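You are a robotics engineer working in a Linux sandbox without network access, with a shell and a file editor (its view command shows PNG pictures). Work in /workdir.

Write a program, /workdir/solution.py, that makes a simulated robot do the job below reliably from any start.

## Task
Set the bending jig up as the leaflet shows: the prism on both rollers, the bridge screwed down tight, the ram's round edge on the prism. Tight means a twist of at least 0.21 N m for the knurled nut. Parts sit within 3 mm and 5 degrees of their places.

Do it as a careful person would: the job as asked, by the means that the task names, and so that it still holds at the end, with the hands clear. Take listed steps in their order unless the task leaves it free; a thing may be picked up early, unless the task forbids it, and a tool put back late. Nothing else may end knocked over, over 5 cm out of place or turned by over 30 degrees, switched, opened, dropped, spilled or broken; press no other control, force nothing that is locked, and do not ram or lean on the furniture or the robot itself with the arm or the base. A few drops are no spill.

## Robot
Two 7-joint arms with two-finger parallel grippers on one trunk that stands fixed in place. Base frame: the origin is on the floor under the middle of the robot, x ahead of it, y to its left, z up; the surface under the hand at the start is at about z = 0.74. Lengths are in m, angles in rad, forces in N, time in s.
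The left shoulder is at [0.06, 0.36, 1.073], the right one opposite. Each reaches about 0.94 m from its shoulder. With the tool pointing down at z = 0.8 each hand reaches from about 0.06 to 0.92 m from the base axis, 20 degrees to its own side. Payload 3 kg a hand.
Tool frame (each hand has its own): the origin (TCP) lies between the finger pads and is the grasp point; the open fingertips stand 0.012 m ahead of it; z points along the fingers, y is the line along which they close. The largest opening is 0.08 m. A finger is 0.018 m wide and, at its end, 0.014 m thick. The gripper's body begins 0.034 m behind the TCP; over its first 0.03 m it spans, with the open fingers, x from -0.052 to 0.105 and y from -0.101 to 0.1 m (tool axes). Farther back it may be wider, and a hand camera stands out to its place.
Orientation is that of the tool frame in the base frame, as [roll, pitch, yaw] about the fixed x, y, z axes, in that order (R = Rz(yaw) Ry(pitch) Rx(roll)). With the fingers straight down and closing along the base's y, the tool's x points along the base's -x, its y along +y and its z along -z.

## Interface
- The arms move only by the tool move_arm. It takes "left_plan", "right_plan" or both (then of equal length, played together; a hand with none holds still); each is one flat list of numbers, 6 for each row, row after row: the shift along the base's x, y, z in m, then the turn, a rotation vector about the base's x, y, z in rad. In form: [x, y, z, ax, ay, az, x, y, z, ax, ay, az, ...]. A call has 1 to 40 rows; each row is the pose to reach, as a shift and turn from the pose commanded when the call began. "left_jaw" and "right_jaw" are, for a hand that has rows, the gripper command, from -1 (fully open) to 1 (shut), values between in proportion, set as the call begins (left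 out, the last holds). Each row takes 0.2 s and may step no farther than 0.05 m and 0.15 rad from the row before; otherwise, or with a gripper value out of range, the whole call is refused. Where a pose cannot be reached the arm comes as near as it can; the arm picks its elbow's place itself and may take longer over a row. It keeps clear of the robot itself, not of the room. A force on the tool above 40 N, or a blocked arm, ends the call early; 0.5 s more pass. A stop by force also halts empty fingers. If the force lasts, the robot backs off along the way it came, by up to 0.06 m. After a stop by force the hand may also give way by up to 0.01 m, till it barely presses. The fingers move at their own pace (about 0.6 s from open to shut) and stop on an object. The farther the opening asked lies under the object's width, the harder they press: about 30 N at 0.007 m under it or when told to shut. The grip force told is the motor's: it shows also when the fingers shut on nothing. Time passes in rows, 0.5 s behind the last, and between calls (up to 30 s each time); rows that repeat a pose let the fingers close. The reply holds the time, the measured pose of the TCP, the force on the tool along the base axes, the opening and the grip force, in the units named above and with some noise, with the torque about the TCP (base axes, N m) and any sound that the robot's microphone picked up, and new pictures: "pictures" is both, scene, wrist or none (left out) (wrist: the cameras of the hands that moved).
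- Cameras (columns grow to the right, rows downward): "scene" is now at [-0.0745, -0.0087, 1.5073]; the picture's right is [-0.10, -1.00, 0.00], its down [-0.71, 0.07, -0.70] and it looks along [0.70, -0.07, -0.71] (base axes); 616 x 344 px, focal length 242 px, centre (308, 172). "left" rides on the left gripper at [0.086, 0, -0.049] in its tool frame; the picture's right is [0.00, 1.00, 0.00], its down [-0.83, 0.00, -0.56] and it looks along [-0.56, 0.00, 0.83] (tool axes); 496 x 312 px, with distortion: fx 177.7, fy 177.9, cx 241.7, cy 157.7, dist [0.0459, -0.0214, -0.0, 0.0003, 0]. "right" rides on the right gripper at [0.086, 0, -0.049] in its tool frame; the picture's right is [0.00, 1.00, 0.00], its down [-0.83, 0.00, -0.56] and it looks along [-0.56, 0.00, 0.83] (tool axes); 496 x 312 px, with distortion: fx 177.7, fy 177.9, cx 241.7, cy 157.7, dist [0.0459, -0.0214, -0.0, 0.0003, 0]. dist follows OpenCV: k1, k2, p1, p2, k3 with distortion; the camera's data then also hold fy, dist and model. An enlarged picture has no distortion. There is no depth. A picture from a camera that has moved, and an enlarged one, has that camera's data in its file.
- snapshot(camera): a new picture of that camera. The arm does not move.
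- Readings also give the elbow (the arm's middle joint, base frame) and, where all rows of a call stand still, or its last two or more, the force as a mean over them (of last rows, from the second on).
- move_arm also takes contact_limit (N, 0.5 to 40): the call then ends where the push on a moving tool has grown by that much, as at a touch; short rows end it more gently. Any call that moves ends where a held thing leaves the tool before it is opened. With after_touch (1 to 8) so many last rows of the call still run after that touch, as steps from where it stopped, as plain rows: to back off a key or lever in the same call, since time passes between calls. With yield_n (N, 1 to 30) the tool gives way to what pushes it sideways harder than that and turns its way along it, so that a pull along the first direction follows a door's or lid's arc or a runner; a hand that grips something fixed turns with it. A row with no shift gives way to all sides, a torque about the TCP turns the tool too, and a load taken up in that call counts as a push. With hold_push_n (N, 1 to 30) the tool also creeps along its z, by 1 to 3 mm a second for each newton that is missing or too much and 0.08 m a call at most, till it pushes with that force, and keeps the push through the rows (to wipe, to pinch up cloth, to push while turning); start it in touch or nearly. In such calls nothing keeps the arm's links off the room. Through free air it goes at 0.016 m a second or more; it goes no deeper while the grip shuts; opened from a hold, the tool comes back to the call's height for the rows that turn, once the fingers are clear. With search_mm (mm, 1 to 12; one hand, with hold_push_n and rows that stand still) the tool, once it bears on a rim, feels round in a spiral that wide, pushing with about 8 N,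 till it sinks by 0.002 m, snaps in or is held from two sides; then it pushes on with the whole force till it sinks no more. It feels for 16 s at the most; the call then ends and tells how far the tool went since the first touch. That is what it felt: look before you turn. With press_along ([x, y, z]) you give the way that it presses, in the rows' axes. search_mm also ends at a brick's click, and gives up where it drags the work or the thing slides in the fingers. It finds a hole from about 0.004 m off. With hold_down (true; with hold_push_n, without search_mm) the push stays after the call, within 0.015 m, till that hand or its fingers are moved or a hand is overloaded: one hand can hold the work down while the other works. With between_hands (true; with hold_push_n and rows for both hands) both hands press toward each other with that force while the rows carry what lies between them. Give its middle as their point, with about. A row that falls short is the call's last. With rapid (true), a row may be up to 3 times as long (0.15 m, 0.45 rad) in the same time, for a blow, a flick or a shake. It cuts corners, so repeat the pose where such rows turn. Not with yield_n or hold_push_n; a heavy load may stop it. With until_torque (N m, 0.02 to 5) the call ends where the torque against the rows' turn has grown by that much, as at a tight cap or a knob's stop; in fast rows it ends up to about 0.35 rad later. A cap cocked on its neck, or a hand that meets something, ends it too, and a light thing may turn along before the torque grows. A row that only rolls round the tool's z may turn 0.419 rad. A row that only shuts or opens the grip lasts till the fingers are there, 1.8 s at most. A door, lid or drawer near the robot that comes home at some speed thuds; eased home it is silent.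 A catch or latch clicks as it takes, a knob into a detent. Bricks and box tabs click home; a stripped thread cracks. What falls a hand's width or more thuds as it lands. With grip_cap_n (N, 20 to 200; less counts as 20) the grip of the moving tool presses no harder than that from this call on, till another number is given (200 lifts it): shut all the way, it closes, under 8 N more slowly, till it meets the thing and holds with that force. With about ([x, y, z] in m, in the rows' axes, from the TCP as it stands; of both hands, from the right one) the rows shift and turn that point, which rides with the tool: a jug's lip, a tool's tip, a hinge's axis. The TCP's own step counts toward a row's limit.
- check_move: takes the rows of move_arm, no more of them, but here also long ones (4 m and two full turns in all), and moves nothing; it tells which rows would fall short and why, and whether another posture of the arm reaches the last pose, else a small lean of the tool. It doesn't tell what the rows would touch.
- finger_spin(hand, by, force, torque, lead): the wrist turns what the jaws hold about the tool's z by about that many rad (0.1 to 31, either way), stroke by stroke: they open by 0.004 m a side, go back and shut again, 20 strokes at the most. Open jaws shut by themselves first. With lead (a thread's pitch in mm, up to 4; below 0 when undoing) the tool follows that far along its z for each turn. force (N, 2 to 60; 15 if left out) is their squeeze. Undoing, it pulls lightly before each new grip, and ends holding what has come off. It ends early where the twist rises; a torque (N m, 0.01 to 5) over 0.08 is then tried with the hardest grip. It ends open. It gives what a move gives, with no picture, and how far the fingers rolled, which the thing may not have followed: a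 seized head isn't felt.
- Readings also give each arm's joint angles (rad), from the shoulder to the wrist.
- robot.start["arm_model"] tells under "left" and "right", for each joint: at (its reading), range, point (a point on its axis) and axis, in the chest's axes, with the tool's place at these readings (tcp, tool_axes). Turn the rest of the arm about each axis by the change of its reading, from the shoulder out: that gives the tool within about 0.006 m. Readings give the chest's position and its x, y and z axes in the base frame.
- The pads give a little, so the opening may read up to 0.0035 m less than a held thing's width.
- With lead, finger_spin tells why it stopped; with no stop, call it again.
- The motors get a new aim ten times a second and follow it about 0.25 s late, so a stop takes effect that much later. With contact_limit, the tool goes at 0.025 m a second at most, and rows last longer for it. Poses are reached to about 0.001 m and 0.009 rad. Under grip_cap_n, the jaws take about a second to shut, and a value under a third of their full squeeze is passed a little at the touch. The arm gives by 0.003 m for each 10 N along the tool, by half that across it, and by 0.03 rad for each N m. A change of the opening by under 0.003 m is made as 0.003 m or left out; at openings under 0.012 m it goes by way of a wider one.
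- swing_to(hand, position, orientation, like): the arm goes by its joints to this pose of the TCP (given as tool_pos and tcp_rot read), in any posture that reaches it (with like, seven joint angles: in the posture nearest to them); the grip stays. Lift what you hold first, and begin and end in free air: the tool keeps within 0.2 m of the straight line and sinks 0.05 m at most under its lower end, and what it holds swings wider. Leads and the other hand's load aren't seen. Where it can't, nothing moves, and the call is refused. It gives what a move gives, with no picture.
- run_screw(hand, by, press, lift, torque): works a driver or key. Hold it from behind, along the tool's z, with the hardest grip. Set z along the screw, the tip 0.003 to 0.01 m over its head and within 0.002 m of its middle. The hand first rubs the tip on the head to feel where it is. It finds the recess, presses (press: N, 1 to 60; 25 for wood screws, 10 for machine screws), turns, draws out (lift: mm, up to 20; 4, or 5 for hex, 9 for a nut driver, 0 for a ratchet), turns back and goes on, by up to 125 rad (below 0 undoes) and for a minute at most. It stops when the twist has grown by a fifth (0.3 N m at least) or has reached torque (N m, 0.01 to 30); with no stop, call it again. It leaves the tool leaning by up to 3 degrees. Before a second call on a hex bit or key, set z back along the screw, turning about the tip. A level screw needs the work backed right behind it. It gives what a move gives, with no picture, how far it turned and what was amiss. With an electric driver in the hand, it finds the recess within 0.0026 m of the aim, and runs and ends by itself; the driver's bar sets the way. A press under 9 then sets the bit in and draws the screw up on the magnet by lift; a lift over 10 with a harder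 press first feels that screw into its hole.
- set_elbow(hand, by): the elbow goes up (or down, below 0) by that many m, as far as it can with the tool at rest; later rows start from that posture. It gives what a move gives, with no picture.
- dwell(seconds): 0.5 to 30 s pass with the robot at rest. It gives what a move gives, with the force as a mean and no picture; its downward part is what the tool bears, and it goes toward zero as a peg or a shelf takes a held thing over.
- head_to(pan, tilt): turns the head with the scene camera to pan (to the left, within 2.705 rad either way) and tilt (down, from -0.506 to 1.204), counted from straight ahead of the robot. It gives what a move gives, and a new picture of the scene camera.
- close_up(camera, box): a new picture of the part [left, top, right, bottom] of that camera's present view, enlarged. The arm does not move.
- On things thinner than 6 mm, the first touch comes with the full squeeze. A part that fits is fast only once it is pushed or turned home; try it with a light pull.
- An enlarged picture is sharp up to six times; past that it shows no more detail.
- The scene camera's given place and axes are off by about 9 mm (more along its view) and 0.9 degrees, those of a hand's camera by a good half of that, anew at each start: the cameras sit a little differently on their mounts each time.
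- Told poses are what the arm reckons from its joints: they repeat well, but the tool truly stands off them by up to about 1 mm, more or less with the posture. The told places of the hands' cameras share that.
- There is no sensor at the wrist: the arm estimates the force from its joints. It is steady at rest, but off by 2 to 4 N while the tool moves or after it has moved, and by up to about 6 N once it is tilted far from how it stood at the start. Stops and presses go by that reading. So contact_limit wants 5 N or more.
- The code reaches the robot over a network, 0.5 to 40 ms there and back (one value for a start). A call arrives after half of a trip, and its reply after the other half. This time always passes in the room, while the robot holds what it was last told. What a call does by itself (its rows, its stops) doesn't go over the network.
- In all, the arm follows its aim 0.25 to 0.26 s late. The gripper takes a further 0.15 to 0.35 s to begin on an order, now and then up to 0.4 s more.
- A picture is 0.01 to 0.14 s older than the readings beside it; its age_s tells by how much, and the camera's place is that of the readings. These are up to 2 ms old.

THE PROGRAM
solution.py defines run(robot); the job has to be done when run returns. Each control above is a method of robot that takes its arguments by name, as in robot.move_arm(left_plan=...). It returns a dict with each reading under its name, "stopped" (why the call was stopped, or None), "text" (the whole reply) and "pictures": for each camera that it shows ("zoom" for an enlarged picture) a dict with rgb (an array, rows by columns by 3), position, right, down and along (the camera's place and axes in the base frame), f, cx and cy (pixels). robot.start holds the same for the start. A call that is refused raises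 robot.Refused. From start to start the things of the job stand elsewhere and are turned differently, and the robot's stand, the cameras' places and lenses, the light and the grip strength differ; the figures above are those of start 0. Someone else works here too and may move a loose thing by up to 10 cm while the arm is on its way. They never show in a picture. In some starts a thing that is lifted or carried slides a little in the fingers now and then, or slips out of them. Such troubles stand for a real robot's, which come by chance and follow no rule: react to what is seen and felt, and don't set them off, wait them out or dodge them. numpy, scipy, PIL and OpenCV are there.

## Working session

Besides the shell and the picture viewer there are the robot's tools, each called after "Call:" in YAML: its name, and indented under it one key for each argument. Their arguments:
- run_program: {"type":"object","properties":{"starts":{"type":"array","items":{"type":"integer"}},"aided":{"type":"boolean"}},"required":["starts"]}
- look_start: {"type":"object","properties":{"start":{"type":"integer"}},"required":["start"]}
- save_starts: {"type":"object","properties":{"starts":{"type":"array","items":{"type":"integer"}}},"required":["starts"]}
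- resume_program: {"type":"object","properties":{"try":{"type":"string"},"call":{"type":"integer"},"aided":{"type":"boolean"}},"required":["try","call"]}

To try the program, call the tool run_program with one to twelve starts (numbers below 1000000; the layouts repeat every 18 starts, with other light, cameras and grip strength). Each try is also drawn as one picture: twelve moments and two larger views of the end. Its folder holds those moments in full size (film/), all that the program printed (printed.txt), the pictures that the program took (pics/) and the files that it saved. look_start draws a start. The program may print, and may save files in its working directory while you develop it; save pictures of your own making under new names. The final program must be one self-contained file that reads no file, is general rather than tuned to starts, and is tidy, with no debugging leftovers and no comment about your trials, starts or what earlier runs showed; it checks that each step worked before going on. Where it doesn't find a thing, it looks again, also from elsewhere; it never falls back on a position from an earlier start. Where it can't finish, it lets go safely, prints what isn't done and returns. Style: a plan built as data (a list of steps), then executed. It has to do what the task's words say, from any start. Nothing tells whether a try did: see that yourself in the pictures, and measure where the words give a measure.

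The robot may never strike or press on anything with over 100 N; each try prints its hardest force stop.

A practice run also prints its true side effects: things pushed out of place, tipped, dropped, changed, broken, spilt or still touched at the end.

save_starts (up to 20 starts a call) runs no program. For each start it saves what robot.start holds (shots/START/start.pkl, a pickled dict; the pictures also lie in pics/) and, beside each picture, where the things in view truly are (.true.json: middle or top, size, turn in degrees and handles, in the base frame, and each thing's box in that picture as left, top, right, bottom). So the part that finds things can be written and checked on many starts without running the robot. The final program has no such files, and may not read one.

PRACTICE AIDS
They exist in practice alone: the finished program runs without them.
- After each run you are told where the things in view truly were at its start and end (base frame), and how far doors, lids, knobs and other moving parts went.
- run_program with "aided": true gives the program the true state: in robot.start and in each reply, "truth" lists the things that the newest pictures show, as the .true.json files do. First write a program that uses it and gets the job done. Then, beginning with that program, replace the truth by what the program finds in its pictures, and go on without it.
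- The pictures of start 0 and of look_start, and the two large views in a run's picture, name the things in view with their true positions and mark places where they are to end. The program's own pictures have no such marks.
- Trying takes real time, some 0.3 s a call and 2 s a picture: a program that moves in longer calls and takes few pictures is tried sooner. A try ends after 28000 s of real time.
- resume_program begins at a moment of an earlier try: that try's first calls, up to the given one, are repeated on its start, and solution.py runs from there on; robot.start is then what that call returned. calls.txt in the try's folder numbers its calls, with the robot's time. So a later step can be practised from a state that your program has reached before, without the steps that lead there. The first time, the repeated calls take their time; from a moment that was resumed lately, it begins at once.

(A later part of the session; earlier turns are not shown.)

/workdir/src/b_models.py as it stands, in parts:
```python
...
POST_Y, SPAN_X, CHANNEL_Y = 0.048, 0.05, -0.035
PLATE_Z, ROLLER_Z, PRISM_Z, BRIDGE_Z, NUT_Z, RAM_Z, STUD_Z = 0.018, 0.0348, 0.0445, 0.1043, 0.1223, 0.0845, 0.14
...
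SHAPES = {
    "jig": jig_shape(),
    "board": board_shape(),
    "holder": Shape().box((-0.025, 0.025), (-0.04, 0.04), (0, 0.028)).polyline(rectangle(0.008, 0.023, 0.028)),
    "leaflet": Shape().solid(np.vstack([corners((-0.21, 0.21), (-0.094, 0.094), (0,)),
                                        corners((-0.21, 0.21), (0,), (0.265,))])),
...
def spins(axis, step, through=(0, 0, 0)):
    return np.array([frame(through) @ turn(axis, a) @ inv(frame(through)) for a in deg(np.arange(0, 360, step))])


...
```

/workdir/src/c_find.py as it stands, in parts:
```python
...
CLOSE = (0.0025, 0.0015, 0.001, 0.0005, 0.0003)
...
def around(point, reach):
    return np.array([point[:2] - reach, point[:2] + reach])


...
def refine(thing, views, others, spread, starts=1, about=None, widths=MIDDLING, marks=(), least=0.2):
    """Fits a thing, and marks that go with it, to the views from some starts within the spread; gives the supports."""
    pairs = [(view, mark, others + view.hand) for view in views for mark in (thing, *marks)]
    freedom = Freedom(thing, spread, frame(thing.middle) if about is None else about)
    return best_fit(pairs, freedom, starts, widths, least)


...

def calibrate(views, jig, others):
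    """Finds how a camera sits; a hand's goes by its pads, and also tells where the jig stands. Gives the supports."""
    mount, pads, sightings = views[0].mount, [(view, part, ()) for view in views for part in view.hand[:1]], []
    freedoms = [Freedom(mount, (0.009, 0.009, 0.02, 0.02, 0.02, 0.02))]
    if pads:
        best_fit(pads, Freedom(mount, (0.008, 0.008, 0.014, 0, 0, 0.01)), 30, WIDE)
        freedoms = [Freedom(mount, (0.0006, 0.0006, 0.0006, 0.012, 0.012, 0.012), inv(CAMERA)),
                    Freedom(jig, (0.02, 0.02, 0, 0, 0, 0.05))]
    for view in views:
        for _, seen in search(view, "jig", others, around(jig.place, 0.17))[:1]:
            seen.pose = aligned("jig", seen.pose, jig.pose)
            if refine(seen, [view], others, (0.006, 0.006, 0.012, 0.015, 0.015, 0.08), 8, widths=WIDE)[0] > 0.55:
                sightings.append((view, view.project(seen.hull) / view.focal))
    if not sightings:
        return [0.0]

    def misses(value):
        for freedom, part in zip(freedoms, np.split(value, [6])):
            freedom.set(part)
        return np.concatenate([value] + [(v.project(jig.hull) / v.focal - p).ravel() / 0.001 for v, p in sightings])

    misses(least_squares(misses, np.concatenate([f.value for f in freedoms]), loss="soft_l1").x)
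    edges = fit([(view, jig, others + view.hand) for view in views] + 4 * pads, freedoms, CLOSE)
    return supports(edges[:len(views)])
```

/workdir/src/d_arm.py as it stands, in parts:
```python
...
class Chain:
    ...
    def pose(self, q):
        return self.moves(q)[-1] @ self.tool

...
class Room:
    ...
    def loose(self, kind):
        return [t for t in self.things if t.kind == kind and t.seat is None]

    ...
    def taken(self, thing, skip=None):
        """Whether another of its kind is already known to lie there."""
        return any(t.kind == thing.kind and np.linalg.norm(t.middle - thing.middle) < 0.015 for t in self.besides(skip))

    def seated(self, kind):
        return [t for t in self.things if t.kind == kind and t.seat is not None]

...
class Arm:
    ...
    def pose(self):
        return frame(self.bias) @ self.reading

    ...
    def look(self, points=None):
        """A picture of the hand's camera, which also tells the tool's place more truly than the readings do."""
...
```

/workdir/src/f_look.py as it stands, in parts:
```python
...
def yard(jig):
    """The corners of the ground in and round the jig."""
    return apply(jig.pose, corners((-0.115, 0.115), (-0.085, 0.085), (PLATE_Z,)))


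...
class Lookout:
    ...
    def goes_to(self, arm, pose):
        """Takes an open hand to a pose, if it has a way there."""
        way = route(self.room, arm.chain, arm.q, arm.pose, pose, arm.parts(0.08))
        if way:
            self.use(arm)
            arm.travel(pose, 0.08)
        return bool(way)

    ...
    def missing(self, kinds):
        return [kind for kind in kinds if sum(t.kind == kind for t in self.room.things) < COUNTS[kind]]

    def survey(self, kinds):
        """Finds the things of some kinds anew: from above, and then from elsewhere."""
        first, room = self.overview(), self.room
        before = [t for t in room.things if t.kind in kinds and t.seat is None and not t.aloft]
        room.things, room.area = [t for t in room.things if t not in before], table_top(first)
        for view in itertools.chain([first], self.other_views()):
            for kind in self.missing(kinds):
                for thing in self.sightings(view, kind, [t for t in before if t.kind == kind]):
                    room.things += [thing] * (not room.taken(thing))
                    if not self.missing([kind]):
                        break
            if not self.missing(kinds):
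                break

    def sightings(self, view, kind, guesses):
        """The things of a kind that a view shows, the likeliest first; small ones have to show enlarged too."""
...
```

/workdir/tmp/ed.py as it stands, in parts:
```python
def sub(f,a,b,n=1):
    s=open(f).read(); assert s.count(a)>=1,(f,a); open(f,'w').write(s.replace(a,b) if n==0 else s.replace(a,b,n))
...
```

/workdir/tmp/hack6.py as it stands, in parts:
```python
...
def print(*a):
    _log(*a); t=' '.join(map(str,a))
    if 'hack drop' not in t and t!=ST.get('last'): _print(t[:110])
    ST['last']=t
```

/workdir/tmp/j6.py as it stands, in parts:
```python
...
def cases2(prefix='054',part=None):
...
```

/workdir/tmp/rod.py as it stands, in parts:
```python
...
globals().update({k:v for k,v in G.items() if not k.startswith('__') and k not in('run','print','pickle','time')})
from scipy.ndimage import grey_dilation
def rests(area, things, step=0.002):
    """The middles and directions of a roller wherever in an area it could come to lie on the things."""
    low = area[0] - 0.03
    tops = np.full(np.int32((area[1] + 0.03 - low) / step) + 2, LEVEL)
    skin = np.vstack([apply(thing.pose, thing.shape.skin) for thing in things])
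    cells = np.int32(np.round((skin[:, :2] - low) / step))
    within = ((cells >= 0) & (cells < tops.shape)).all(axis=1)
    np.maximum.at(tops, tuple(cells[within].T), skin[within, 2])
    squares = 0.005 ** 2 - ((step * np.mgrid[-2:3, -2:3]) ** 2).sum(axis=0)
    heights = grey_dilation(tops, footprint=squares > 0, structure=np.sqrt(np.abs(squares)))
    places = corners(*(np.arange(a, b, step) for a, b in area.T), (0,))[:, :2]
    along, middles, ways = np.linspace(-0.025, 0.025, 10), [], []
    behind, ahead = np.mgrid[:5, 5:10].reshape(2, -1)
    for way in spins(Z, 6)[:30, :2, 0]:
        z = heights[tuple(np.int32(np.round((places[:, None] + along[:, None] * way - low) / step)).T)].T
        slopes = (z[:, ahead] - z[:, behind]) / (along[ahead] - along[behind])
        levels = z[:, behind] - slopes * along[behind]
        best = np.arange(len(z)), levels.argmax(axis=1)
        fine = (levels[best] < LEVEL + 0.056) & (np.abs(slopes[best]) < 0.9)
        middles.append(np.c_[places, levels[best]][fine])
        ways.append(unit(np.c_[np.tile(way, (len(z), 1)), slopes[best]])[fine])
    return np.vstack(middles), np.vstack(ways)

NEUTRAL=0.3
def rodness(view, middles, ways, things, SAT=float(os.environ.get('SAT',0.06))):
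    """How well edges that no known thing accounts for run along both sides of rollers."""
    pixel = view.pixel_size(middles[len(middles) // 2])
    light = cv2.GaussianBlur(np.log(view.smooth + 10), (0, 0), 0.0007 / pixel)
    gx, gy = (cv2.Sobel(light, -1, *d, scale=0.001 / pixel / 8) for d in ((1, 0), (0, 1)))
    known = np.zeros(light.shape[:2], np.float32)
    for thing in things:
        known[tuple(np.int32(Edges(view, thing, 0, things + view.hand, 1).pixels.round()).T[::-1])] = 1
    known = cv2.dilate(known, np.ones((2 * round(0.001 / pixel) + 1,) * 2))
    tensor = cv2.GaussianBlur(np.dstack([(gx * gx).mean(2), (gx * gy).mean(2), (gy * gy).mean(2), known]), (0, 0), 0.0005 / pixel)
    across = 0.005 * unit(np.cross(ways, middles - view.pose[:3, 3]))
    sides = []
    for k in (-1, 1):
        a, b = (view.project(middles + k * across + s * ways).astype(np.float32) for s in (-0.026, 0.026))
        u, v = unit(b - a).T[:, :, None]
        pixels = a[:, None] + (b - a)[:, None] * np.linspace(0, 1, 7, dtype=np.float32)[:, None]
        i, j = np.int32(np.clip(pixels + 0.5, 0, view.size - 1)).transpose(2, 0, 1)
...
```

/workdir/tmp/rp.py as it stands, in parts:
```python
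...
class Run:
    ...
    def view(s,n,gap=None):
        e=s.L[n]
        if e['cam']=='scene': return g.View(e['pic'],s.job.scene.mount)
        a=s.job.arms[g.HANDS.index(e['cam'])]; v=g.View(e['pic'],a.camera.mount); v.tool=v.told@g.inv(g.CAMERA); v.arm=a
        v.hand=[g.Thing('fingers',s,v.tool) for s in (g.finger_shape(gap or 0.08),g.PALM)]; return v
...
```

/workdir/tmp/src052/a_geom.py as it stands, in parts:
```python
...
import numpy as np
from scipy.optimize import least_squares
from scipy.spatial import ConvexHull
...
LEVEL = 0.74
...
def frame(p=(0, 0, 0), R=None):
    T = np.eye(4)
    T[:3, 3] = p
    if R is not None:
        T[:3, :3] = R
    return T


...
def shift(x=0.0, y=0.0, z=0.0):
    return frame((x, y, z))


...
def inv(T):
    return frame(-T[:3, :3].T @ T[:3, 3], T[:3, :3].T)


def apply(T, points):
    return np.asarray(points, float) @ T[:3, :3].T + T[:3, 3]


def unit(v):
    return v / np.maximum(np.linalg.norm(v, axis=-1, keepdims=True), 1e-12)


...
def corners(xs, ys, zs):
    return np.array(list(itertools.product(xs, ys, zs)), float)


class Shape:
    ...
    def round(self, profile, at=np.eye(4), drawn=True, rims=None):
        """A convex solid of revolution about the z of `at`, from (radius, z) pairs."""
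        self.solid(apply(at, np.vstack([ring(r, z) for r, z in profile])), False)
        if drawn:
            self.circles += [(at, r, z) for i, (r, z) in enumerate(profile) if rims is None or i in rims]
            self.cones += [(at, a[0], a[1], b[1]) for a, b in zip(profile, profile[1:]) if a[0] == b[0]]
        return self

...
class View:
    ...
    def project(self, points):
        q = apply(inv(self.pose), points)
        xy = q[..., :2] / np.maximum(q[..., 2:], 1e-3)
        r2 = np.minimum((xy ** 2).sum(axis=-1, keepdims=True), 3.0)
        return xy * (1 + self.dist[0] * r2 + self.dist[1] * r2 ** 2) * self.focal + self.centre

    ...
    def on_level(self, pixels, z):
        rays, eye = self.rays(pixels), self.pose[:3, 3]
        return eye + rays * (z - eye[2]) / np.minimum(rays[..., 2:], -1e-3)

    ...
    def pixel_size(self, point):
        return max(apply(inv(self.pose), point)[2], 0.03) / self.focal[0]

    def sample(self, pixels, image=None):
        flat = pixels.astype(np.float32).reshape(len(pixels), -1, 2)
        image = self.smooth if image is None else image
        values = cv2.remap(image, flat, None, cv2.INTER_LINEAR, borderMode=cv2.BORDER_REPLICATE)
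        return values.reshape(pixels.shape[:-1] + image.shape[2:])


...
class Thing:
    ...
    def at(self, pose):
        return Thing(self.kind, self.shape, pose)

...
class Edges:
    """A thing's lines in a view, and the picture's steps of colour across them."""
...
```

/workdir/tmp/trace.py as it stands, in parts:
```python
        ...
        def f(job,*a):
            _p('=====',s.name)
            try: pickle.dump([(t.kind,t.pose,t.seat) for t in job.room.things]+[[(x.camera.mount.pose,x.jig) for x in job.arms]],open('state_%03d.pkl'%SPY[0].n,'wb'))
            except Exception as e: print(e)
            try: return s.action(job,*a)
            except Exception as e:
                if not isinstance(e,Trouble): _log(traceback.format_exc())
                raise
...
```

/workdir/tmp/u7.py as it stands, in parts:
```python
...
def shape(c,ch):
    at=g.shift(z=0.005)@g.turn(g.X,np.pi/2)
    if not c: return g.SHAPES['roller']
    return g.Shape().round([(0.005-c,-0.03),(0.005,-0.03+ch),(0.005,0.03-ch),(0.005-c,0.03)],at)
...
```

View /workdir/tmp/m.png

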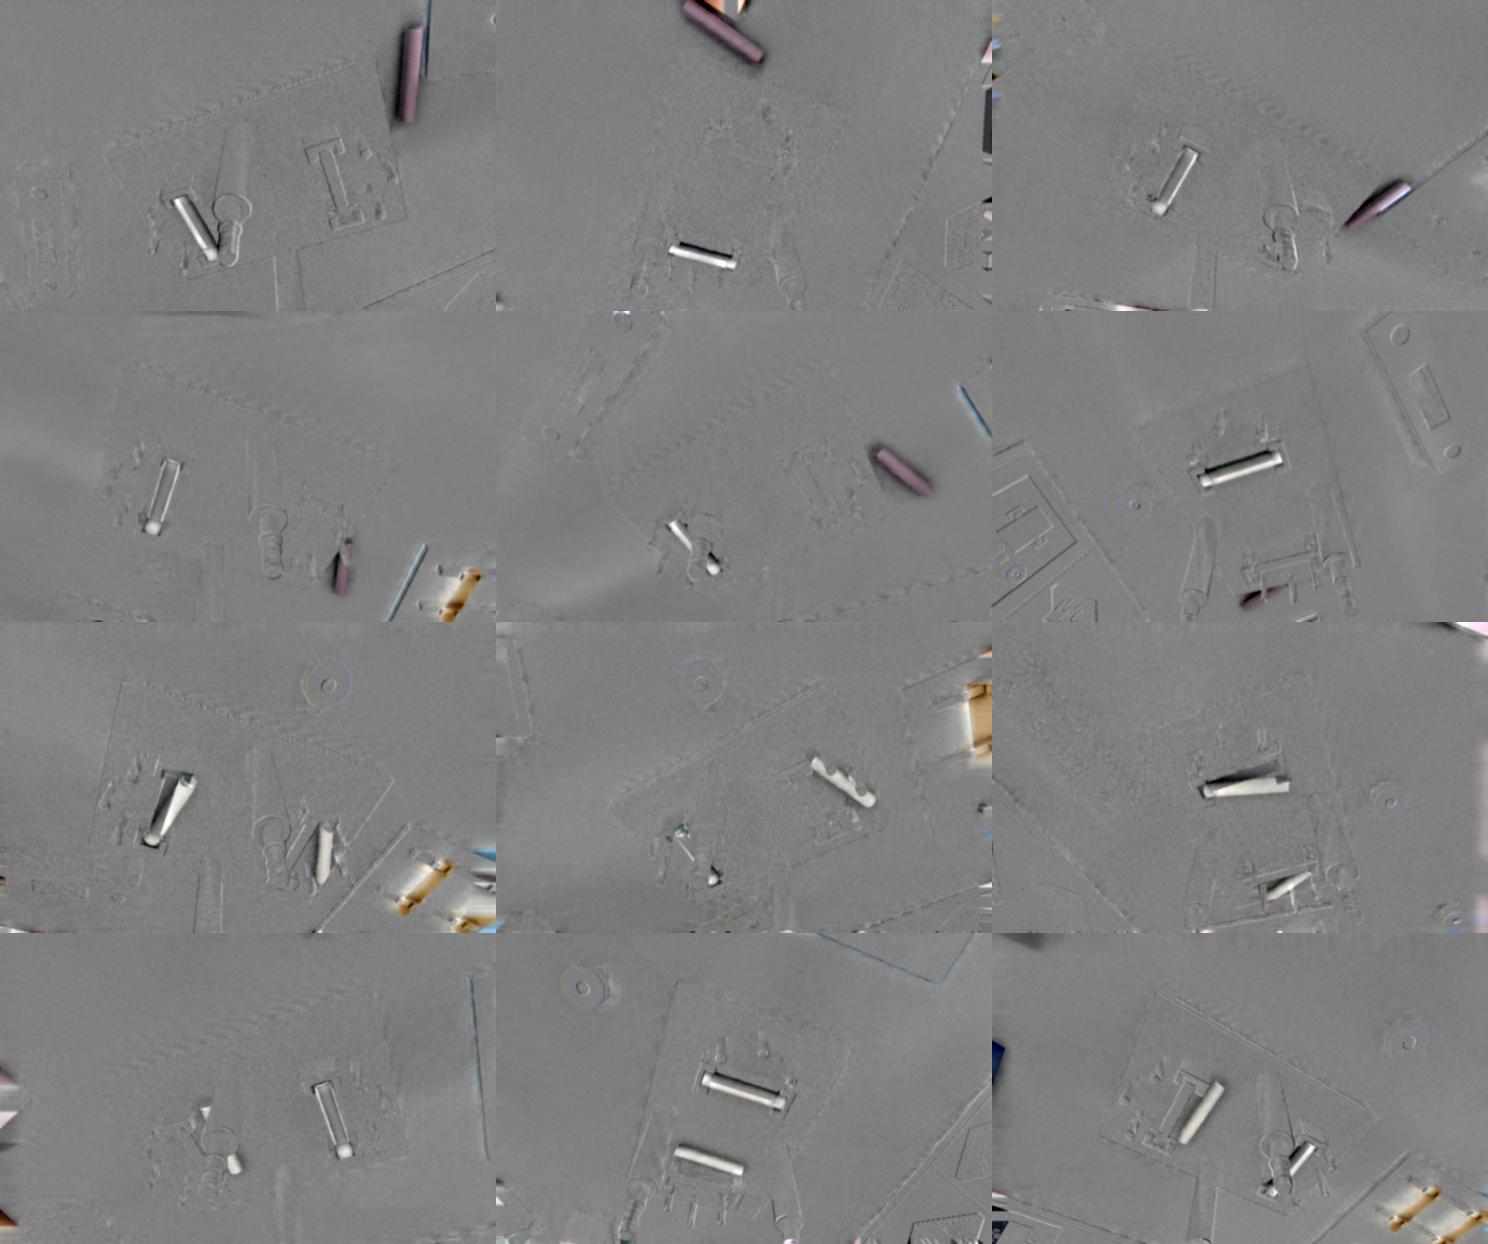

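```bash
cd /workdir/tmp && cat > j7.py <<'EOF'
from j6 import *
import copy
SATC=float(os.environ.get('SATC',0.25))
def against(view, before):
    pixels = np.dstack(np.meshgrid(*map(np.arange, view.size)))
    ratio = (view.smooth + 10) / (before.sample(before.project(view.on_level(pixels, LEVEL + 0.025))) + 10)
    new = copy.copy(view); new.smooth = np.float32(100 * ratio / np.median(ratio, axis=(0, 1))); return new
def bars(view, middles, ways, others):
    change = (np.log(view.smooth / 100) ** 2).sum(axis=2)
    change = cv2.GaussianBlur(change / (change + SATC ** 2), (0, 0), 0.001 / view.pixel_size(middles[len(middles) // 2]))
    for roller in [t for t in others if t.kind == 'roller']:
        cv2.fillConvexPoly(change, cv2.convexHull(np.int32(view.project(roller.surroundings).round())), 0)
    change=np.pad(change[2:-2,2:-2],2)
    across, means = unit(np.cross(ways, middles - view.pose[:3, 3])), []
    for k in (-0.002, 0.002, -0.009, 0.009):
        a, b = (view.project(middles + k * across + s * ways).astype(np.float32) for s in (-0.028, 0.028))
        pixels = a[:, None] + (b - a)[:, None] * np.linspace(0, 1, 10, dtype=np.float32)[:, None]
        i, j = np.int32(np.clip(pixels + 0.5, 0, view.size - 1)).transpose(2, 0, 1)
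        means.append(change[j, i].mean(axis=1))
    return np.maximum(means[0] +means[1] - means[2] - means[3], 0)/2
def stray(views, others, area, N=3):
    middles, ways = rests(area, others)
    per = np.array([bars(v, middles, ways, others) for v in views]); scores = per.mean(axis=0); found=[]
    for _ in range(N):
        k = scores.argmax(); across = unit(np.cross(ways[k], Z))
        about = frame(middles[k], np.column_stack([across, ways[k], np.cross(across, ways[k])]))
        roller = Thing("roller", SHAPES["roller"], about @ shift(z=-0.005))
        sup = refine(roller, views, others, (0.002, 0.003, 0.001, 0.04, 0, 0.06), 6, about, CLOSE)
        cnt=[len(Edges(v,roller,0.001,others+v.hand).points) for v in views]
        found.append((scores[k], per[:,k], sup, cnt, roller, middles[k]))
        scores[np.linalg.norm(middles - middles[k], axis=1) < 0.006] = 0
    return found
if __name__=='__main__':
  for s,room,pairs,tr in cases2(part=int(sys.argv[1])):
    C=np.array([t['centre'] for t in tr]); t0=time.time(); V=[against(*p) for p in pairs]
    print(s,[np.round(g.apply(g.inv(room.jig.pose),c)*1000).astype(int).tolist() for c in C], len(room.seated('roller')))
    others=list(room.things)
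    for rnd in range(2-len(room.seated('roller'))):
        F_=stray(V,others,around(room.jig.place,0.14),2)
        for i,(sc,per,sup,cnt,t,m0) in enumerate(F_):
            d=np.linalg.norm(C-t.middle,axis=1); print('  '+'> '[i],'%.2f'%sc,np.round(per,2),np.round(sup,2),'%.2f'%np.average(sup,weights=np.add(cnt,.01)),cnt,'#%d %.0f>%.1f'%(d.argmin(),1000*np.linalg.norm(C[d.argmin()]-m0),1000*d.min()),'*'*int(d.min()<0.004))
            if sc<0.15: break
        if F_[0][0]<0.2: break
        others.append(F_[0][4])
EOF
export OMP_NUM_THREADS=1; time (python3 j7.py 0 > o0.txt 2>&1 & python3 j7.py 1 > o1.txt 2>&1; wait); cat o0.txt o1.txt
```

```text
0a [[-50, 0, 40], [-232, -123, 21]] 0
  > 0.49 [0.61 0.35 0.5 ] [0.79 0.47 0.55] 0.60 [43, 49, 38] #0 5>5.1 
    0.47 [0.52 0.31 0.57] [0.42 0.67 0.46] 0.53 [54, 55, 29] #0 9>9.4 
  > 0.06 [0.03 0.05 0.09] [0.   0.21 0.04] 0.07 [40, 33, 50] #0 193>192.8 
0b [[-50, 0, 40], [50, 0, 40]] 0
  > 0.50 [0.58 0.43 0.48] [0.91 0.57 0.56] 0.68 [45, 51, 39] #0 5>5.1 
    0.48 [0.47 0.34 0.62] [0.53 0.54 0.52] 0.53 [49, 54, 26] #0 7>6.6 
  > 0.37 [0.25 0.26 0.6 ] [0.53 0.43 0.67] 0.56 [58, 33, 48] #1 5>4.8 
    0.33 [0.16 0.32 0.51] [0.52 0.29 0.66] 0.51 [54, 34, 48] #1 7>5.9 
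12a [[51, 0, 40], [-182, -137, 21]] 1
  > 0.13 [0.03 0.31 0.04] [0.07 0.07 0.23] 0.13 [68, 27, 47] #1 101>101.6 
12b [[51, 0, 40], [-114, -40, 5]] 1
  > 0.55 [0.63 0.55 0.48] [0.36 0.31 0.7 ] 0.41 [55, 49, 27] #1 6>5.9 
    0.52 [0.6  0.51 0.46] [0.46 0.15 0.59] 0.37 [54, 47, 26] #1 7>7.8 
15a [[-115, 40, 5], [-216, 24, 21]] 0
  > 0.49 [0.52 0.48 0.46] [0.34 0.1  0.19] 0.20 [32, 48, 31] #0 11>10.9 
    0.47 [0.43 0.56 0.44] [0.32 0.43 0.24] 0.36 [30, 49, 21] #0 13>13.1 
  > 0.25 [0.23 0.46 0.05] [0.05 0.12 0.05] 0.08 [42, 50, 24] #0 9>8.8 
    0.24 [0.21 0.51 0.  ] [0.15 0.1  0.15] 0.12 [34, 50, 13] #0 8>7.7 
15b [[-115, 40, 5], [51, 0, 40]] 0
  > 0.50 [0.52 0.49 0.48] [0.28 0.26 0.42] 0.31 [29, 53, 31] #0 13>13.1 
    0.49 [0.53 0.44 0.5 ] [0.21 0.33 0.18] 0.25 [34, 48, 33] #0 11>11.4 
  > 0.35 [0.21 0.32 0.53] [0.81 0.71 0.62] 0.72 [43, 17, 37] #1 1>1.1 *
    0.31 [0.1  0.33 0.51] [0.59 0.52 0.59] 0.58 [59, 29, 50] #1 6>6.2 
2a [[-49, 0, 40], [-199, -88, 21]] 0
  > 0.36 [0.16 0.52 0.39] [0.94 0.56 0.52] 0.71 [49, 41, 27] #0 2>1.1 *
    0.33 [0.16 0.5  0.32] [0.6 0.6 0.6] 0.60 [51, 42, 30] #0 5>3.7 *
  > 0.13 [0.   0.39 0.  ] [0. 0. 0.] 0.00 [0, 2, 46] #0 188>188.5 
2b [[-49, 0, 40], [36, -8, 23]] 0
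  > 0.39 [0.18 0.45 0.53] [0.5  0.56 0.51] 0.53 [26, 41, 43] #1 3>0.7 *
    0.35 [0.19 0.55 0.32] [0.84 0.62 0.5 ] 0.69 [42, 34, 22] #0 1>0.9 *
  > 0.35 [0.19 0.55 0.32] [0.84 0.62 0.5 ] 0.69 [42, 34, 22] #0 1>0.9 *
    0.30 [0.1  0.48 0.33] [0.75 0.51 0.52] 0.61 [56, 50, 30] #0 6>5.2 
5a [[-234, 17, 21], [-76, 4, 23]] 0
  > 0.39 [0.31 0.51 0.34] [0.37 0.76 0.46] 0.55 [31, 35, 24] #1 5>3.9 *
    0.36 [0.37 0.4  0.32] [0.4  0.49 0.35] 0.42 [35, 35, 31] #1 11>10.2 
  > 0.09 [0.   0.   0.28] [0.   0.05 0.  ] 0.03 [0, 44, 29] #1 224>224.3 
5b [[45, -3, 45], [-76, 4, 23]] 0
  > 0.38 [0.31 0.52 0.31] [0.64 0.91 0.56] 0.72 [33, 32, 20] #1 3>1.2 *
    0.37 [0.33 0.47 0.31] [0.54 0.61 0.5 ] 0.55 [35, 37, 28] #1 9>8.4 
  > 0.35 [0.53 0.23 0.29] [0.51 0.68 0.26] 0.45 [54, 25, 46] #0 6>5.1 
    0.34 [0.51 0.15 0.36] [0.66 0.69 0.65] 0.66 [58, 26, 48] #0 3>2.1 *
8a [[49, 0, 40], [-196, -19, 21]] 1
  > 0.08 [0.11 0.   0.12] [0.12 0.04 0.13] 0.09 [56, 56, 31] #1 80>80.1 
8b [[49, 0, 40], [-51, -1, 40]] 1
  > 0.35 [0.21 0.48 0.36] [0.83 0.78 0.67] 0.78 [42, 36, 18] #1 1>0.8 *
    0.31 [0.13 0.43 0.36] [0.7  0.52 0.48] 0.59 [62, 51, 29] #1 5>5.1 
10a [[50, 1, 40], [-237, -27, 21]] 1
  > 0.05 [0.04 0.09 0.02] [0.27 0.38 0.  ] 0.26 [56, 52, 28] #0 123>123.1 
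10b [[50, 1, 40], [-180, 2, 5]] 1
  > 0.09 [0.11 0.16 0.  ] [0.08 0.12 0.  ] 0.06 [40, 32, 42] #0 98>97.6 
14a [[-50, 0, 40], [-218, 15, 21]] 0
  > 0.33 [0.21 0.41 0.36] [0.95 0.7  0.57] 0.78 [40, 36, 20] #0 1>1.5 *
    0.29 [0.16 0.42 0.29] [0.61 0.78 0.31] 0.60 [56, 48, 33] #0 7>6.3 
  > 0.07 [0.07 0.06 0.07] [0.14 0.17 0.68] 0.26 [43, 48, 22] #0 17>16.4 
14b [[-50, 0, 40], [34, 1, 23]] 0
  > 0.36 [0.14 0.5  0.43] [0.54 0.57 0.52] 0.54 [26, 40, 48] #1 4>4.0 
    0.33 [0.12 0.46 0.42] [0.41 0.38 0.36] 0.38 [26, 42, 48] #1 7>6.3 
  > 0.32 [0.23 0.43 0.31] [0.92 0.89 0.67] 0.86 [41, 39, 20] #0 1>1.2 *
    0.28 [0.19 0.38 0.28] [0.63 0.57 0.44] 0.57 [52, 46, 27] #0 6>5.7 
16a [[51, 1, 40]] 1
  > 0.23 [0.59 0.06 0.04] [0.35 0.22 0.14] 0.22 [23, 23, 42] #0 125>125.2 
    0.23 [0.6  0.07 0.03] [0.33 0.13 0.07] 0.15 [22, 23, 42] #0 126>126.0 
16b [[51, 1, 40], [-233, -127, 21]] 1
  > 0.25 [0.57 0.08 0.09] [0.14 0.26 0.19] 0.19 [22, 19, 42] #0 125>124.8 
    0.24 [0.58 0.07 0.08] [0.39 0.38 0.33] 0.36 [18, 21, 42] #0 125>125.4 
4a [[49, 0, 40], [-215, -149, 21]] 1
  > 0.07 [0.21 0.   0.01] [0.2  0.05 0.09] 0.11 [45, 41, 54] #0 154>153.7 
4b [[49, 0, 40], [-109, -60, 5]] 1
  > 0.40 [0.46 0.5  0.23] [0.41 0.38 0.27] 0.37 [44, 47, 22] #1 14>14.0 
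    0.39 [0.46 0.47 0.25] [0.41 0.38 0.38] 0.39 [39, 45, 29] #1 13>12.4 
6a [[-266, -33, 21], [35, -6, 23]] 0
  > 0.37 [0.48 0.18 0.45] [0.76 0.64 0.85] 0.75 [45, 22, 26] #1 4>1.1 *
    0.35 [0.47 0.17 0.4 ] [0.54 0.44 0.57] 0.53 [51, 25, 31] #1 5>1.3 *
  > 0.08 [0.08 0.1  0.07] [0.22 0.24 0.11] 0.19 [40, 29, 44] #1 135>135.4 
6b [[-3, -9, 23], [35, -6, 23]] 0
  > 0.38 [0.37 0.4  0.38] [0.42 0.41 0.53] 0.46 [38, 39, 45] #0 5>5.0 
    0.37 [0.38 0.39 0.34] [0.31 0.37 0.23] 0.30 [42, 41, 44] #0 11>11.2 
  > 0.36 [0.46 0.16 0.45] [0.69 0.59 0.92] 0.73 [45, 22, 26] #1 4>1.1 *
    0.33 [0.4  0.11 0.46] [0.54 0.19 0.91] 0.55 [40, 17, 19] #1 9>8.6 
9a [[32, 0, 23], [-194, -7, 21]] 0
  > 0.34 [0.14 0.43 0.46] [0.57 0.39 0.56] 0.50 [23, 41, 45] #0 3>2.9 *
    0.33 [0.14 0.4  0.44] [0.3  0.59 0.5 ] 0.48 [30, 41, 48] #0 6>6.0 
  > 0.12 [0.06 0.   0.29] [0.57 0.55 0.48] 0.53 [35, 41, 49] #0 20>20.6 
9b [[32, 0, 23], [-50, 1, 40]] 0
  > 0.39 [0.23 0.55 0.38] [0.78 0.64 0.81] 0.73 [41, 36, 21] #1 1>1.4 *
    0.35 [0.2  0.51 0.35] [0.46 0.56 0.63] 0.57 [24, 39, 40] #0 0>0.9 *
  > 0.35 [0.2  0.51 0.35] [0.46 0.56 0.63] 0.57 [24, 39, 40] #0 0>0.9 *
    0.34 [0.17 0.42 0.42] [0.41 0.46 0.48] 0.46 [30, 41, 48] #0 6>6.3 
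real	1m6.923s
user	1m55.826s
sys	0m10.912s
```

```bash
cd /workdir/tmp && cat > j8.py <<'EOF'
from j6 import *
import copy
SATC=float(os.environ.get('SATC',0.15)); MODE=os.environ.get('MODE','real'); KC=float(os.environ.get('KC',1.5))
def against(view, before):
    pixels = np.dstack(np.meshgrid(*map(np.arange, view.size)))
    ratio = (view.smooth + 10) / (before.sample(before.project(view.on_level(pixels, LEVEL + 0.025))) + 10)
    new = copy.copy(view); new.smooth = np.float32(100 * ratio / np.median(ratio, axis=(0, 1))); return new
def bars(view, middles, ways, others):
    d = np.log(view.smooth / 100); light = d.mean(axis=2)
    change = np.maximum(light, 0) ** 2 + KC**2 * ((d - light[..., None]) ** 2).sum(axis=2)
    change = cv2.GaussianBlur(change / (change + SATC ** 2), (0, 0), 0.001 / view.pixel_size(middles[len(middles) // 2]))
    for roller in [t for t in others if t.kind == 'roller']:
        cv2.fillConvexPoly(change, cv2.convexHull(np.int32(view.project(roller.surroundings).round())), 0)
    change=np.pad(change[2:-2,2:-2],2)
    across, means = unit(np.cross(ways, middles - view.pose[:3, 3])), []
    for k in (-0.002, 0.002, -0.009, 0.009):
        a, b = (view.project(middles + k * across + s * ways).astype(np.float32) for s in (-0.028, 0.028))
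        pixels = a[:, None] + (b - a)[:, None] * np.linspace(0, 1, 10, dtype=np.float32)[:, None]
        i, j = np.int32(np.clip(pixels + 0.5, 0, view.size - 1)).transpose(2, 0, 1)
        means.append(change[j, i].mean(axis=1))
    return np.maximum(means[0] +means[1] - means[2] - means[3], 0)/2
def stray(real, views, others, area, N=5):
    middles, ways = rests(area, others)
    per = np.array([bars(v, middles, ways, others) for v in views]); scores = (per.mean(axis=0)+np.median(per,axis=0))/2; found=[]
    use={'real':real,'diff':views,'both':real+views}[MODE]
    for _ in range(N):
        k = scores.argmax(); across = unit(np.cross(ways[k], Z))
        about = frame(middles[k], np.column_stack([across, ways[k], np.cross(across, ways[k])]))
        roller = Thing("roller", SHAPES["roller"], about @ shift(z=-0.005))
        sup = refine(roller, use, others, (0.002, 0.003, 0.001, 0.04, 0, 0.06), 6, about, CLOSE)
        cnt=[len(Edges(v,roller,0.001,others+v.hand).points) for v in use]
        found.append((scores[k], per[:,k], sup, cnt, roller, middles[k]))
        scores[np.linalg.norm(middles - middles[k], axis=1) < 0.004] = 0
        if found[0][0]<0.15: break
    return sorted(found,key=lambda f:-f[0]-np.mean(f[2]))
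if __name__=='__main__':
  for s,room,pairs,tr in cases2(part=int(sys.argv[1])):
    C=np.array([t['centre'] for t in tr]); t0=time.time(); V=[against(*p) for p in pairs]
    others=list(room.things); out=[]
    for rnd in range(2-len(room.seated('roller'))):
        F_=stray([p[0] for p in pairs],V,others,around(room.jig.place,0.14))
        sc,per,sup,cnt,t,m0=F_[0]
        d=np.linalg.norm(C-t.middle,axis=1); out.append(' '.join(map(str,['%.2f'%sc,np.round(sup,2) if sc>0.15 else '','%.0f>%.1f'%(1000*np.linalg.norm(C[d.argmin()]-m0),1000*d.min()),np.round(apply(inv(room.jig.pose),C[d.argmin()])*1000).astype(int).tolist() if sc>0.15 else ''])))
        if F_[0][0]<0.2: break
        others.append(F_[0][4])
    print(s,' | '.join(out))
EOF
export OMP_NUM_THREADS=1; for m in real diff; do export MODE=$m; python3 j8.py 0 > o0.txt 2>&1 & python3 j8.py 1 > o1.txt 2>&1; wait; echo $m; cat o0.txt o1.txt; done
```

```text
real
0a 0.39 [0.68 0.82 0.69] 1>1.0 [-50, 0, 40] | 0.04  124>124.9 
0b 0.39 [0.79 0.78 0.67] 1>1.2 [-50, 0, 40] | 0.31 [0.82 0.9  0.66] 2>1.7 [50, 0, 40]
12a 0.06  82>82.3 
12b 0.42 [0.51 0.72 0.48] 4>4.5 [-114, -40, 5]
15a 0.27 [0.72 0.46 0.73] 2>1.6 [-115, 40, 5] | 0.04  29>29.3 
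15b 0.33 [0.79 0.83 0.63] 1>1.5 [51, 0, 40] | 0.23 [0.78 0.42 0.83] 1>0.8 [-115, 40, 5]
2a 0.36 [0.71 0.68 0.67] 5>4.7 [-49, 0, 40] | 0.07  191>191.3 
2b 0.47 [0.59 0.62 0.67] 3>0.9 [36, -8, 23] | 0.28 [0.82 0.68 0.68] 1>1.3 [-49, 0, 40]
5a 0.57 [0.73 0.68 0.57] 3>2.9 [-76, 4, 23] | 0.08  64>63.8 
5b 0.56 [0.88 0.69 0.48] 3>2.8 [-76, 4, 23] | 0.57 [0.75 0.42 0.62] 3>2.3 [45, -3, 45]
8a 0.04  35>35.2 
8b 0.29 [0.85 0.69 0.6 ] 2>1.3 [-51, -1, 40]
10a 0.05  98>98.0 
10b 0.09  98>97.6 
14a 0.26 [0.91 0.83 0.9 ] 1>1.2 [-50, 0, 40] | 0.06  127>126.5 
14b 0.55 [0.6  0.6  0.78] 2>1.1 [34, 1, 23] | 0.27 [0.9  0.79 0.82] 1>1.1 [-50, 0, 40]
16a 0.12  127>126.8 
16b 0.12  125>125.5 
4a 0.05  102>101.7 
4b 0.31 [0.69 0.63 0.38] 1>1.1 [-109, -60, 5]
6a 0.46 [0.71 0.64 0.96] 4>1.1 [35, -6, 23] | 0.06  137>135.4 
6b 0.59 [0.48 0.74 0.64] 2>1.4 [-3, -9, 23] | 0.45 [0.74 0.71 0.93] 3>0.8 [35, -6, 23]
9a 0.56 [0.58 0.64 0.71] 2>1.3 [32, 0, 23] | 0.04  23>22.5 
9b 0.54 [0.5  0.62 0.68] 2>1.3 [32, 0, 23] | 0.35 [0.77 0.69 0.47] 5>4.9 [-50, 1, 40]
diff
0a 0.40 [0.6  0.9  0.57] 5>4.8 [-50, 0, 40] | 0.05  116>116.0 
0b 0.46 [0.91 0.57 0.56] 5>5.1 [-50, 0, 40] | 0.32 [0.98 0.78 0.72] 3>1.8 [50, 0, 40]
12a 0.06  82>82.2 
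12b 0.42 [0.79 0.24 0.63] 4>2.6 [-114, -40, 5]
15a 0.27 [0.69 0.48 0.82] 2>1.7 [-115, 40, 5] | 0.04  29>29.3 
15b 0.33 [0.81 0.71 0.62] 1>1.1 [51, 0, 40] | 0.23 [0.72 0.36 0.78] 1>0.8 [-115, 40, 5]
2a 0.31 [0.9  0.56 0.5 ] 6>5.9 [-49, 0, 40] | 0.07  191>191.2 
2b 0.47 [0.62 0.59 0.64] 3>0.9 [36, -8, 23] | 0.30 [0.87 0.52 0.61] 7>6.1 [-49, 0, 40]
5a 0.57 [0.76 0.67 0.52] 3>2.9 [-76, 4, 23] | 0.08  64>64.7 
5b 0.57 [0.73 0.62 0.71] 3>2.3 [45, -3, 45] | 0.56 [0.85 0.76 0.48] 3>3.0 [-76, 4, 23]
8a 0.04  35>35.2 
8b 0.29 [0.83 0.65 0.79] 2>1.7 [-51, -1, 40]
10a 0.05  98>98.0 
10b 0.09  98>97.6 
14a 0.38 [0.83 0.54 0.56] 5>4.8 [-50, 0, 40] | 0.06  127>126.5 
14b 0.55 [0.56 0.6  0.72] 2>1.1 [34, 1, 23] | 0.27 [0.92 0.89 0.67] 1>1.2 [-50, 0, 40]
16a 0.12  127>126.7 
16b 0.12  125>125.4 
4a 0.05  102>101.7 
4b 0.31 [0.62 0.71 0.55] 1>1.2 [-109, -60, 5]
6a 0.46 [0.76 0.64 0.85] 4>1.1 [35, -6, 23] | 0.06  137>137.3 
6b 0.59 [0.48 0.72 0.6 ] 2>1.4 [-3, -9, 23] | 0.45 [0.7  0.77 0.93] 3>0.8 [35, -6, 23]
9a 0.56 [0.54 0.64 0.69] 2>1.3 [32, 0, 23] | 0.04  23>22.8 
9b 0.54 [0.54 0.62 0.67] 2>1.3 [32, 0, 23] | 0.29 [0.86 0.53 0.58] 7>6.7 [-50, 1, 40]
```

```bash
cd /workdir/tmp && cat > e61.py <<'EOF'
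from ed import *
sub(A,'from scipy.optimize import','from scipy.ndimage import grey_dilation\nfrom scipy.optimize import')
sub(C,'''def calibrate(views, jig, others):''','''def rests(area, things, step=0.002):
    """The middles and directions of a roller, wherever in an area it could come to lie on the things."""
    def cells(points):
        return np.int32(np.round((points[..., :2] - area[0] + 0.03) / step))

    tops = np.full(cells(area[1] + 0.03) + 2, LEVEL)
    skin = np.vstack([apply(thing.pose, thing.shape.skin) for thing in things])
    skin = skin[((cells(skin) >= 0) & (cells(skin) < tops.shape)).all(axis=1)]
    np.maximum.at(tops, tuple(cells(skin).T), skin[:, 2])
    squares = 0.005 ** 2 - ((step * np.mgrid[-2:3, -2:3]) ** 2).sum(axis=0)
    heights = grey_dilation(tops, footprint=squares > 0, structure=np.sqrt(np.abs(squares)))
    places, along = corners(*(np.arange(a, b, step) for a, b in area.T)), np.linspace(-0.025, 0.025, 10)
    (behind, ahead), middles, ways = np.mgrid[:5, 5:10].reshape(2, -1), [], []
    for way in spins(Z, 6)[:30, :2, 0]:
        z = heights[tuple(cells(places[:, None] + along[:, None] * way).T)].T
        rises = (z[:, ahead] - z[:, behind]) / (along[ahead] - along[behind])
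        levels = z[:, behind] - rises * along[behind]
        best = np.arange(len(z)), levels.argmax(axis=1)
        stays = (levels[best] < LEVEL + 0.056) & (np.abs(rises[best]) < 0.9)
        middles.append(np.c_[places, levels[best]][stays])
        ways.append(unit(np.c_[np.tile(way, (len(z), 1)), rises[best]])[stays])
    return np.vstack(middles), np.vstack(ways)


def novelty(view, before, known):
    """How surely each pixel is brighter or of another hue than in an earlier view, the known things left aside."""
    points = view.on_level(np.dstack(np.meshgrid(*map(np.arange, view.size))), LEVEL + 0.025)
    change = np.log((view.smooth + 10) / (before.sample(before.project(points)) + 10))
    change -= np.median(change, axis=(0, 1))
    change = np.maximum(change.mean(axis=2), 0) ** 2 + 7 * change.var(axis=2)
    change = cv2.GaussianBlur(change / (change + 0.15 ** 2), (0, 0), 1.5)
    for thing in known:
        cv2.fillConvexPoly(change, cv2.convexHull(np.int32(view.project(thing.surroundings).round())), 0)
    return np.pad(change[2:-2, 2:-2], 2)


def bars(view, image, middles, ways):
    """How much higher an image of a view is along each of some rollers than beside it."""
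    across, total = unit(np.cross(ways, middles - view.pose[:3, 3])), 0
    for aside, weight in ((-0.009, -0.5), (-0.002, 0.5), (0.002, 0.5), (0.009, -0.5)):
        ends = [view.project(middles + aside * across + along * ways) for along in (-0.028, 0.028)]
        i, j = np.int32(np.clip(np.linspace(*ends, 10, dtype=np.float32) + 0.5, 0, view.size - 1)).T
        total += weight * image[j, i].mean(axis=1)
    return np.maximum(total, 0)


def stray_roller(views, blanks, jig, others):
    """The likeliest roller that has come to lie in or by the jig since the blank views were taken, or None."""
    middles, ways = rests(around(jig.place, 0.14), others)
    middles = np.vstack([apply(jig.pose, corners((-SPAN_X, SPAN_X), (0,), (ROLLER_Z + 0.005,))), middles])
    ways, known = np.vstack([jig.pose[:3, 1], jig.pose[:3, 1], ways]), [t for t in others if t.kind == "roller"]
    scores = [bars(view, novelty(view, blank, known), middles, ways) for view, blank in zip(views, blanks)]
    scores, found = (np.mean(scores, axis=0) + np.median(scores, axis=0)) / 2, []
    scores[:2] *= 1.5  # the saddles catch what falls near them
    while len(found) < 5 and scores[k := scores.argmax()] > 0.18:
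        across = unit(np.cross(ways[k], Z))
        about = frame(middles[k], np.column_stack([across, ways[k], np.cross(across, ways[k])]))
        roller = Thing("roller", SHAPES["roller"], about @ shift(z=-0.005))
        support = refine(roller, views, others, (0.002, 0.003, 0.001, 0.04, 0, 0.06), 6, about, CLOSE)
        found.append((np.mean(support) + 0.7 * scores[k], roller))
        roller.views = [views[i] for i in np.argsort(support)]
        scores[2:][np.linalg.norm(middles[2:] - middles[k], axis=1) < 0.004] = scores[k] = 0
    merit, roller = max(found, key=lambda m: m[0], default=(0, None))
    return roller if merit > 0.6 else None


def calibrate(views, jig, others):''')
sub(F,'''            if not self.missing(kinds):
                break

    def sightings''','''            if view is first:
                self.search_jig()
            if not self.missing(kinds):
                break
        self.phantoms |= {kind: [] for kind in self.missing(kinds)}

    def search_jig(self):
        """Finds the rollers that have fallen into the jig or beside it, by how it looked at first."""
        room, blanks, views = self.room, [], []
        if not all(arm.blanks for arm in self.arms) or self.first_look:
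            return
        doubtful = [roller for roller in room.loose("roller") if room.by_jig(roller) and not roller.views]
        if doubtful or self.missing(["roller"]):
            arm = min(self.arms, key=lambda arm: np.linalg.norm(arm.chain.shoulder - room.jig.place))
            for blank in arm.blanks:
                if self.goes_to(arm, blank.tool):
                    blanks, views = blanks + [blank], views + [arm.look(yard(room.jig))]
        room.things = [thing for thing in room.things if thing not in doubtful]
        while views and self.missing(["roller"]) and (seen := stray_roller(views, blanks, room.jig, room.things)):
            room.things.append(seen)
        for roller in doubtful:
            room.things += [roller] * (bool(self.missing(["roller"])) and not room.taken(roller))

    def sightings''')
EOF
grep -n "def corners" -A2 ../src/a_geom.py
```

```text
117:def corners(xs, ys, zs):
118-    return np.array(list(itertools.product(xs, ys, zs)), float)
119-
```

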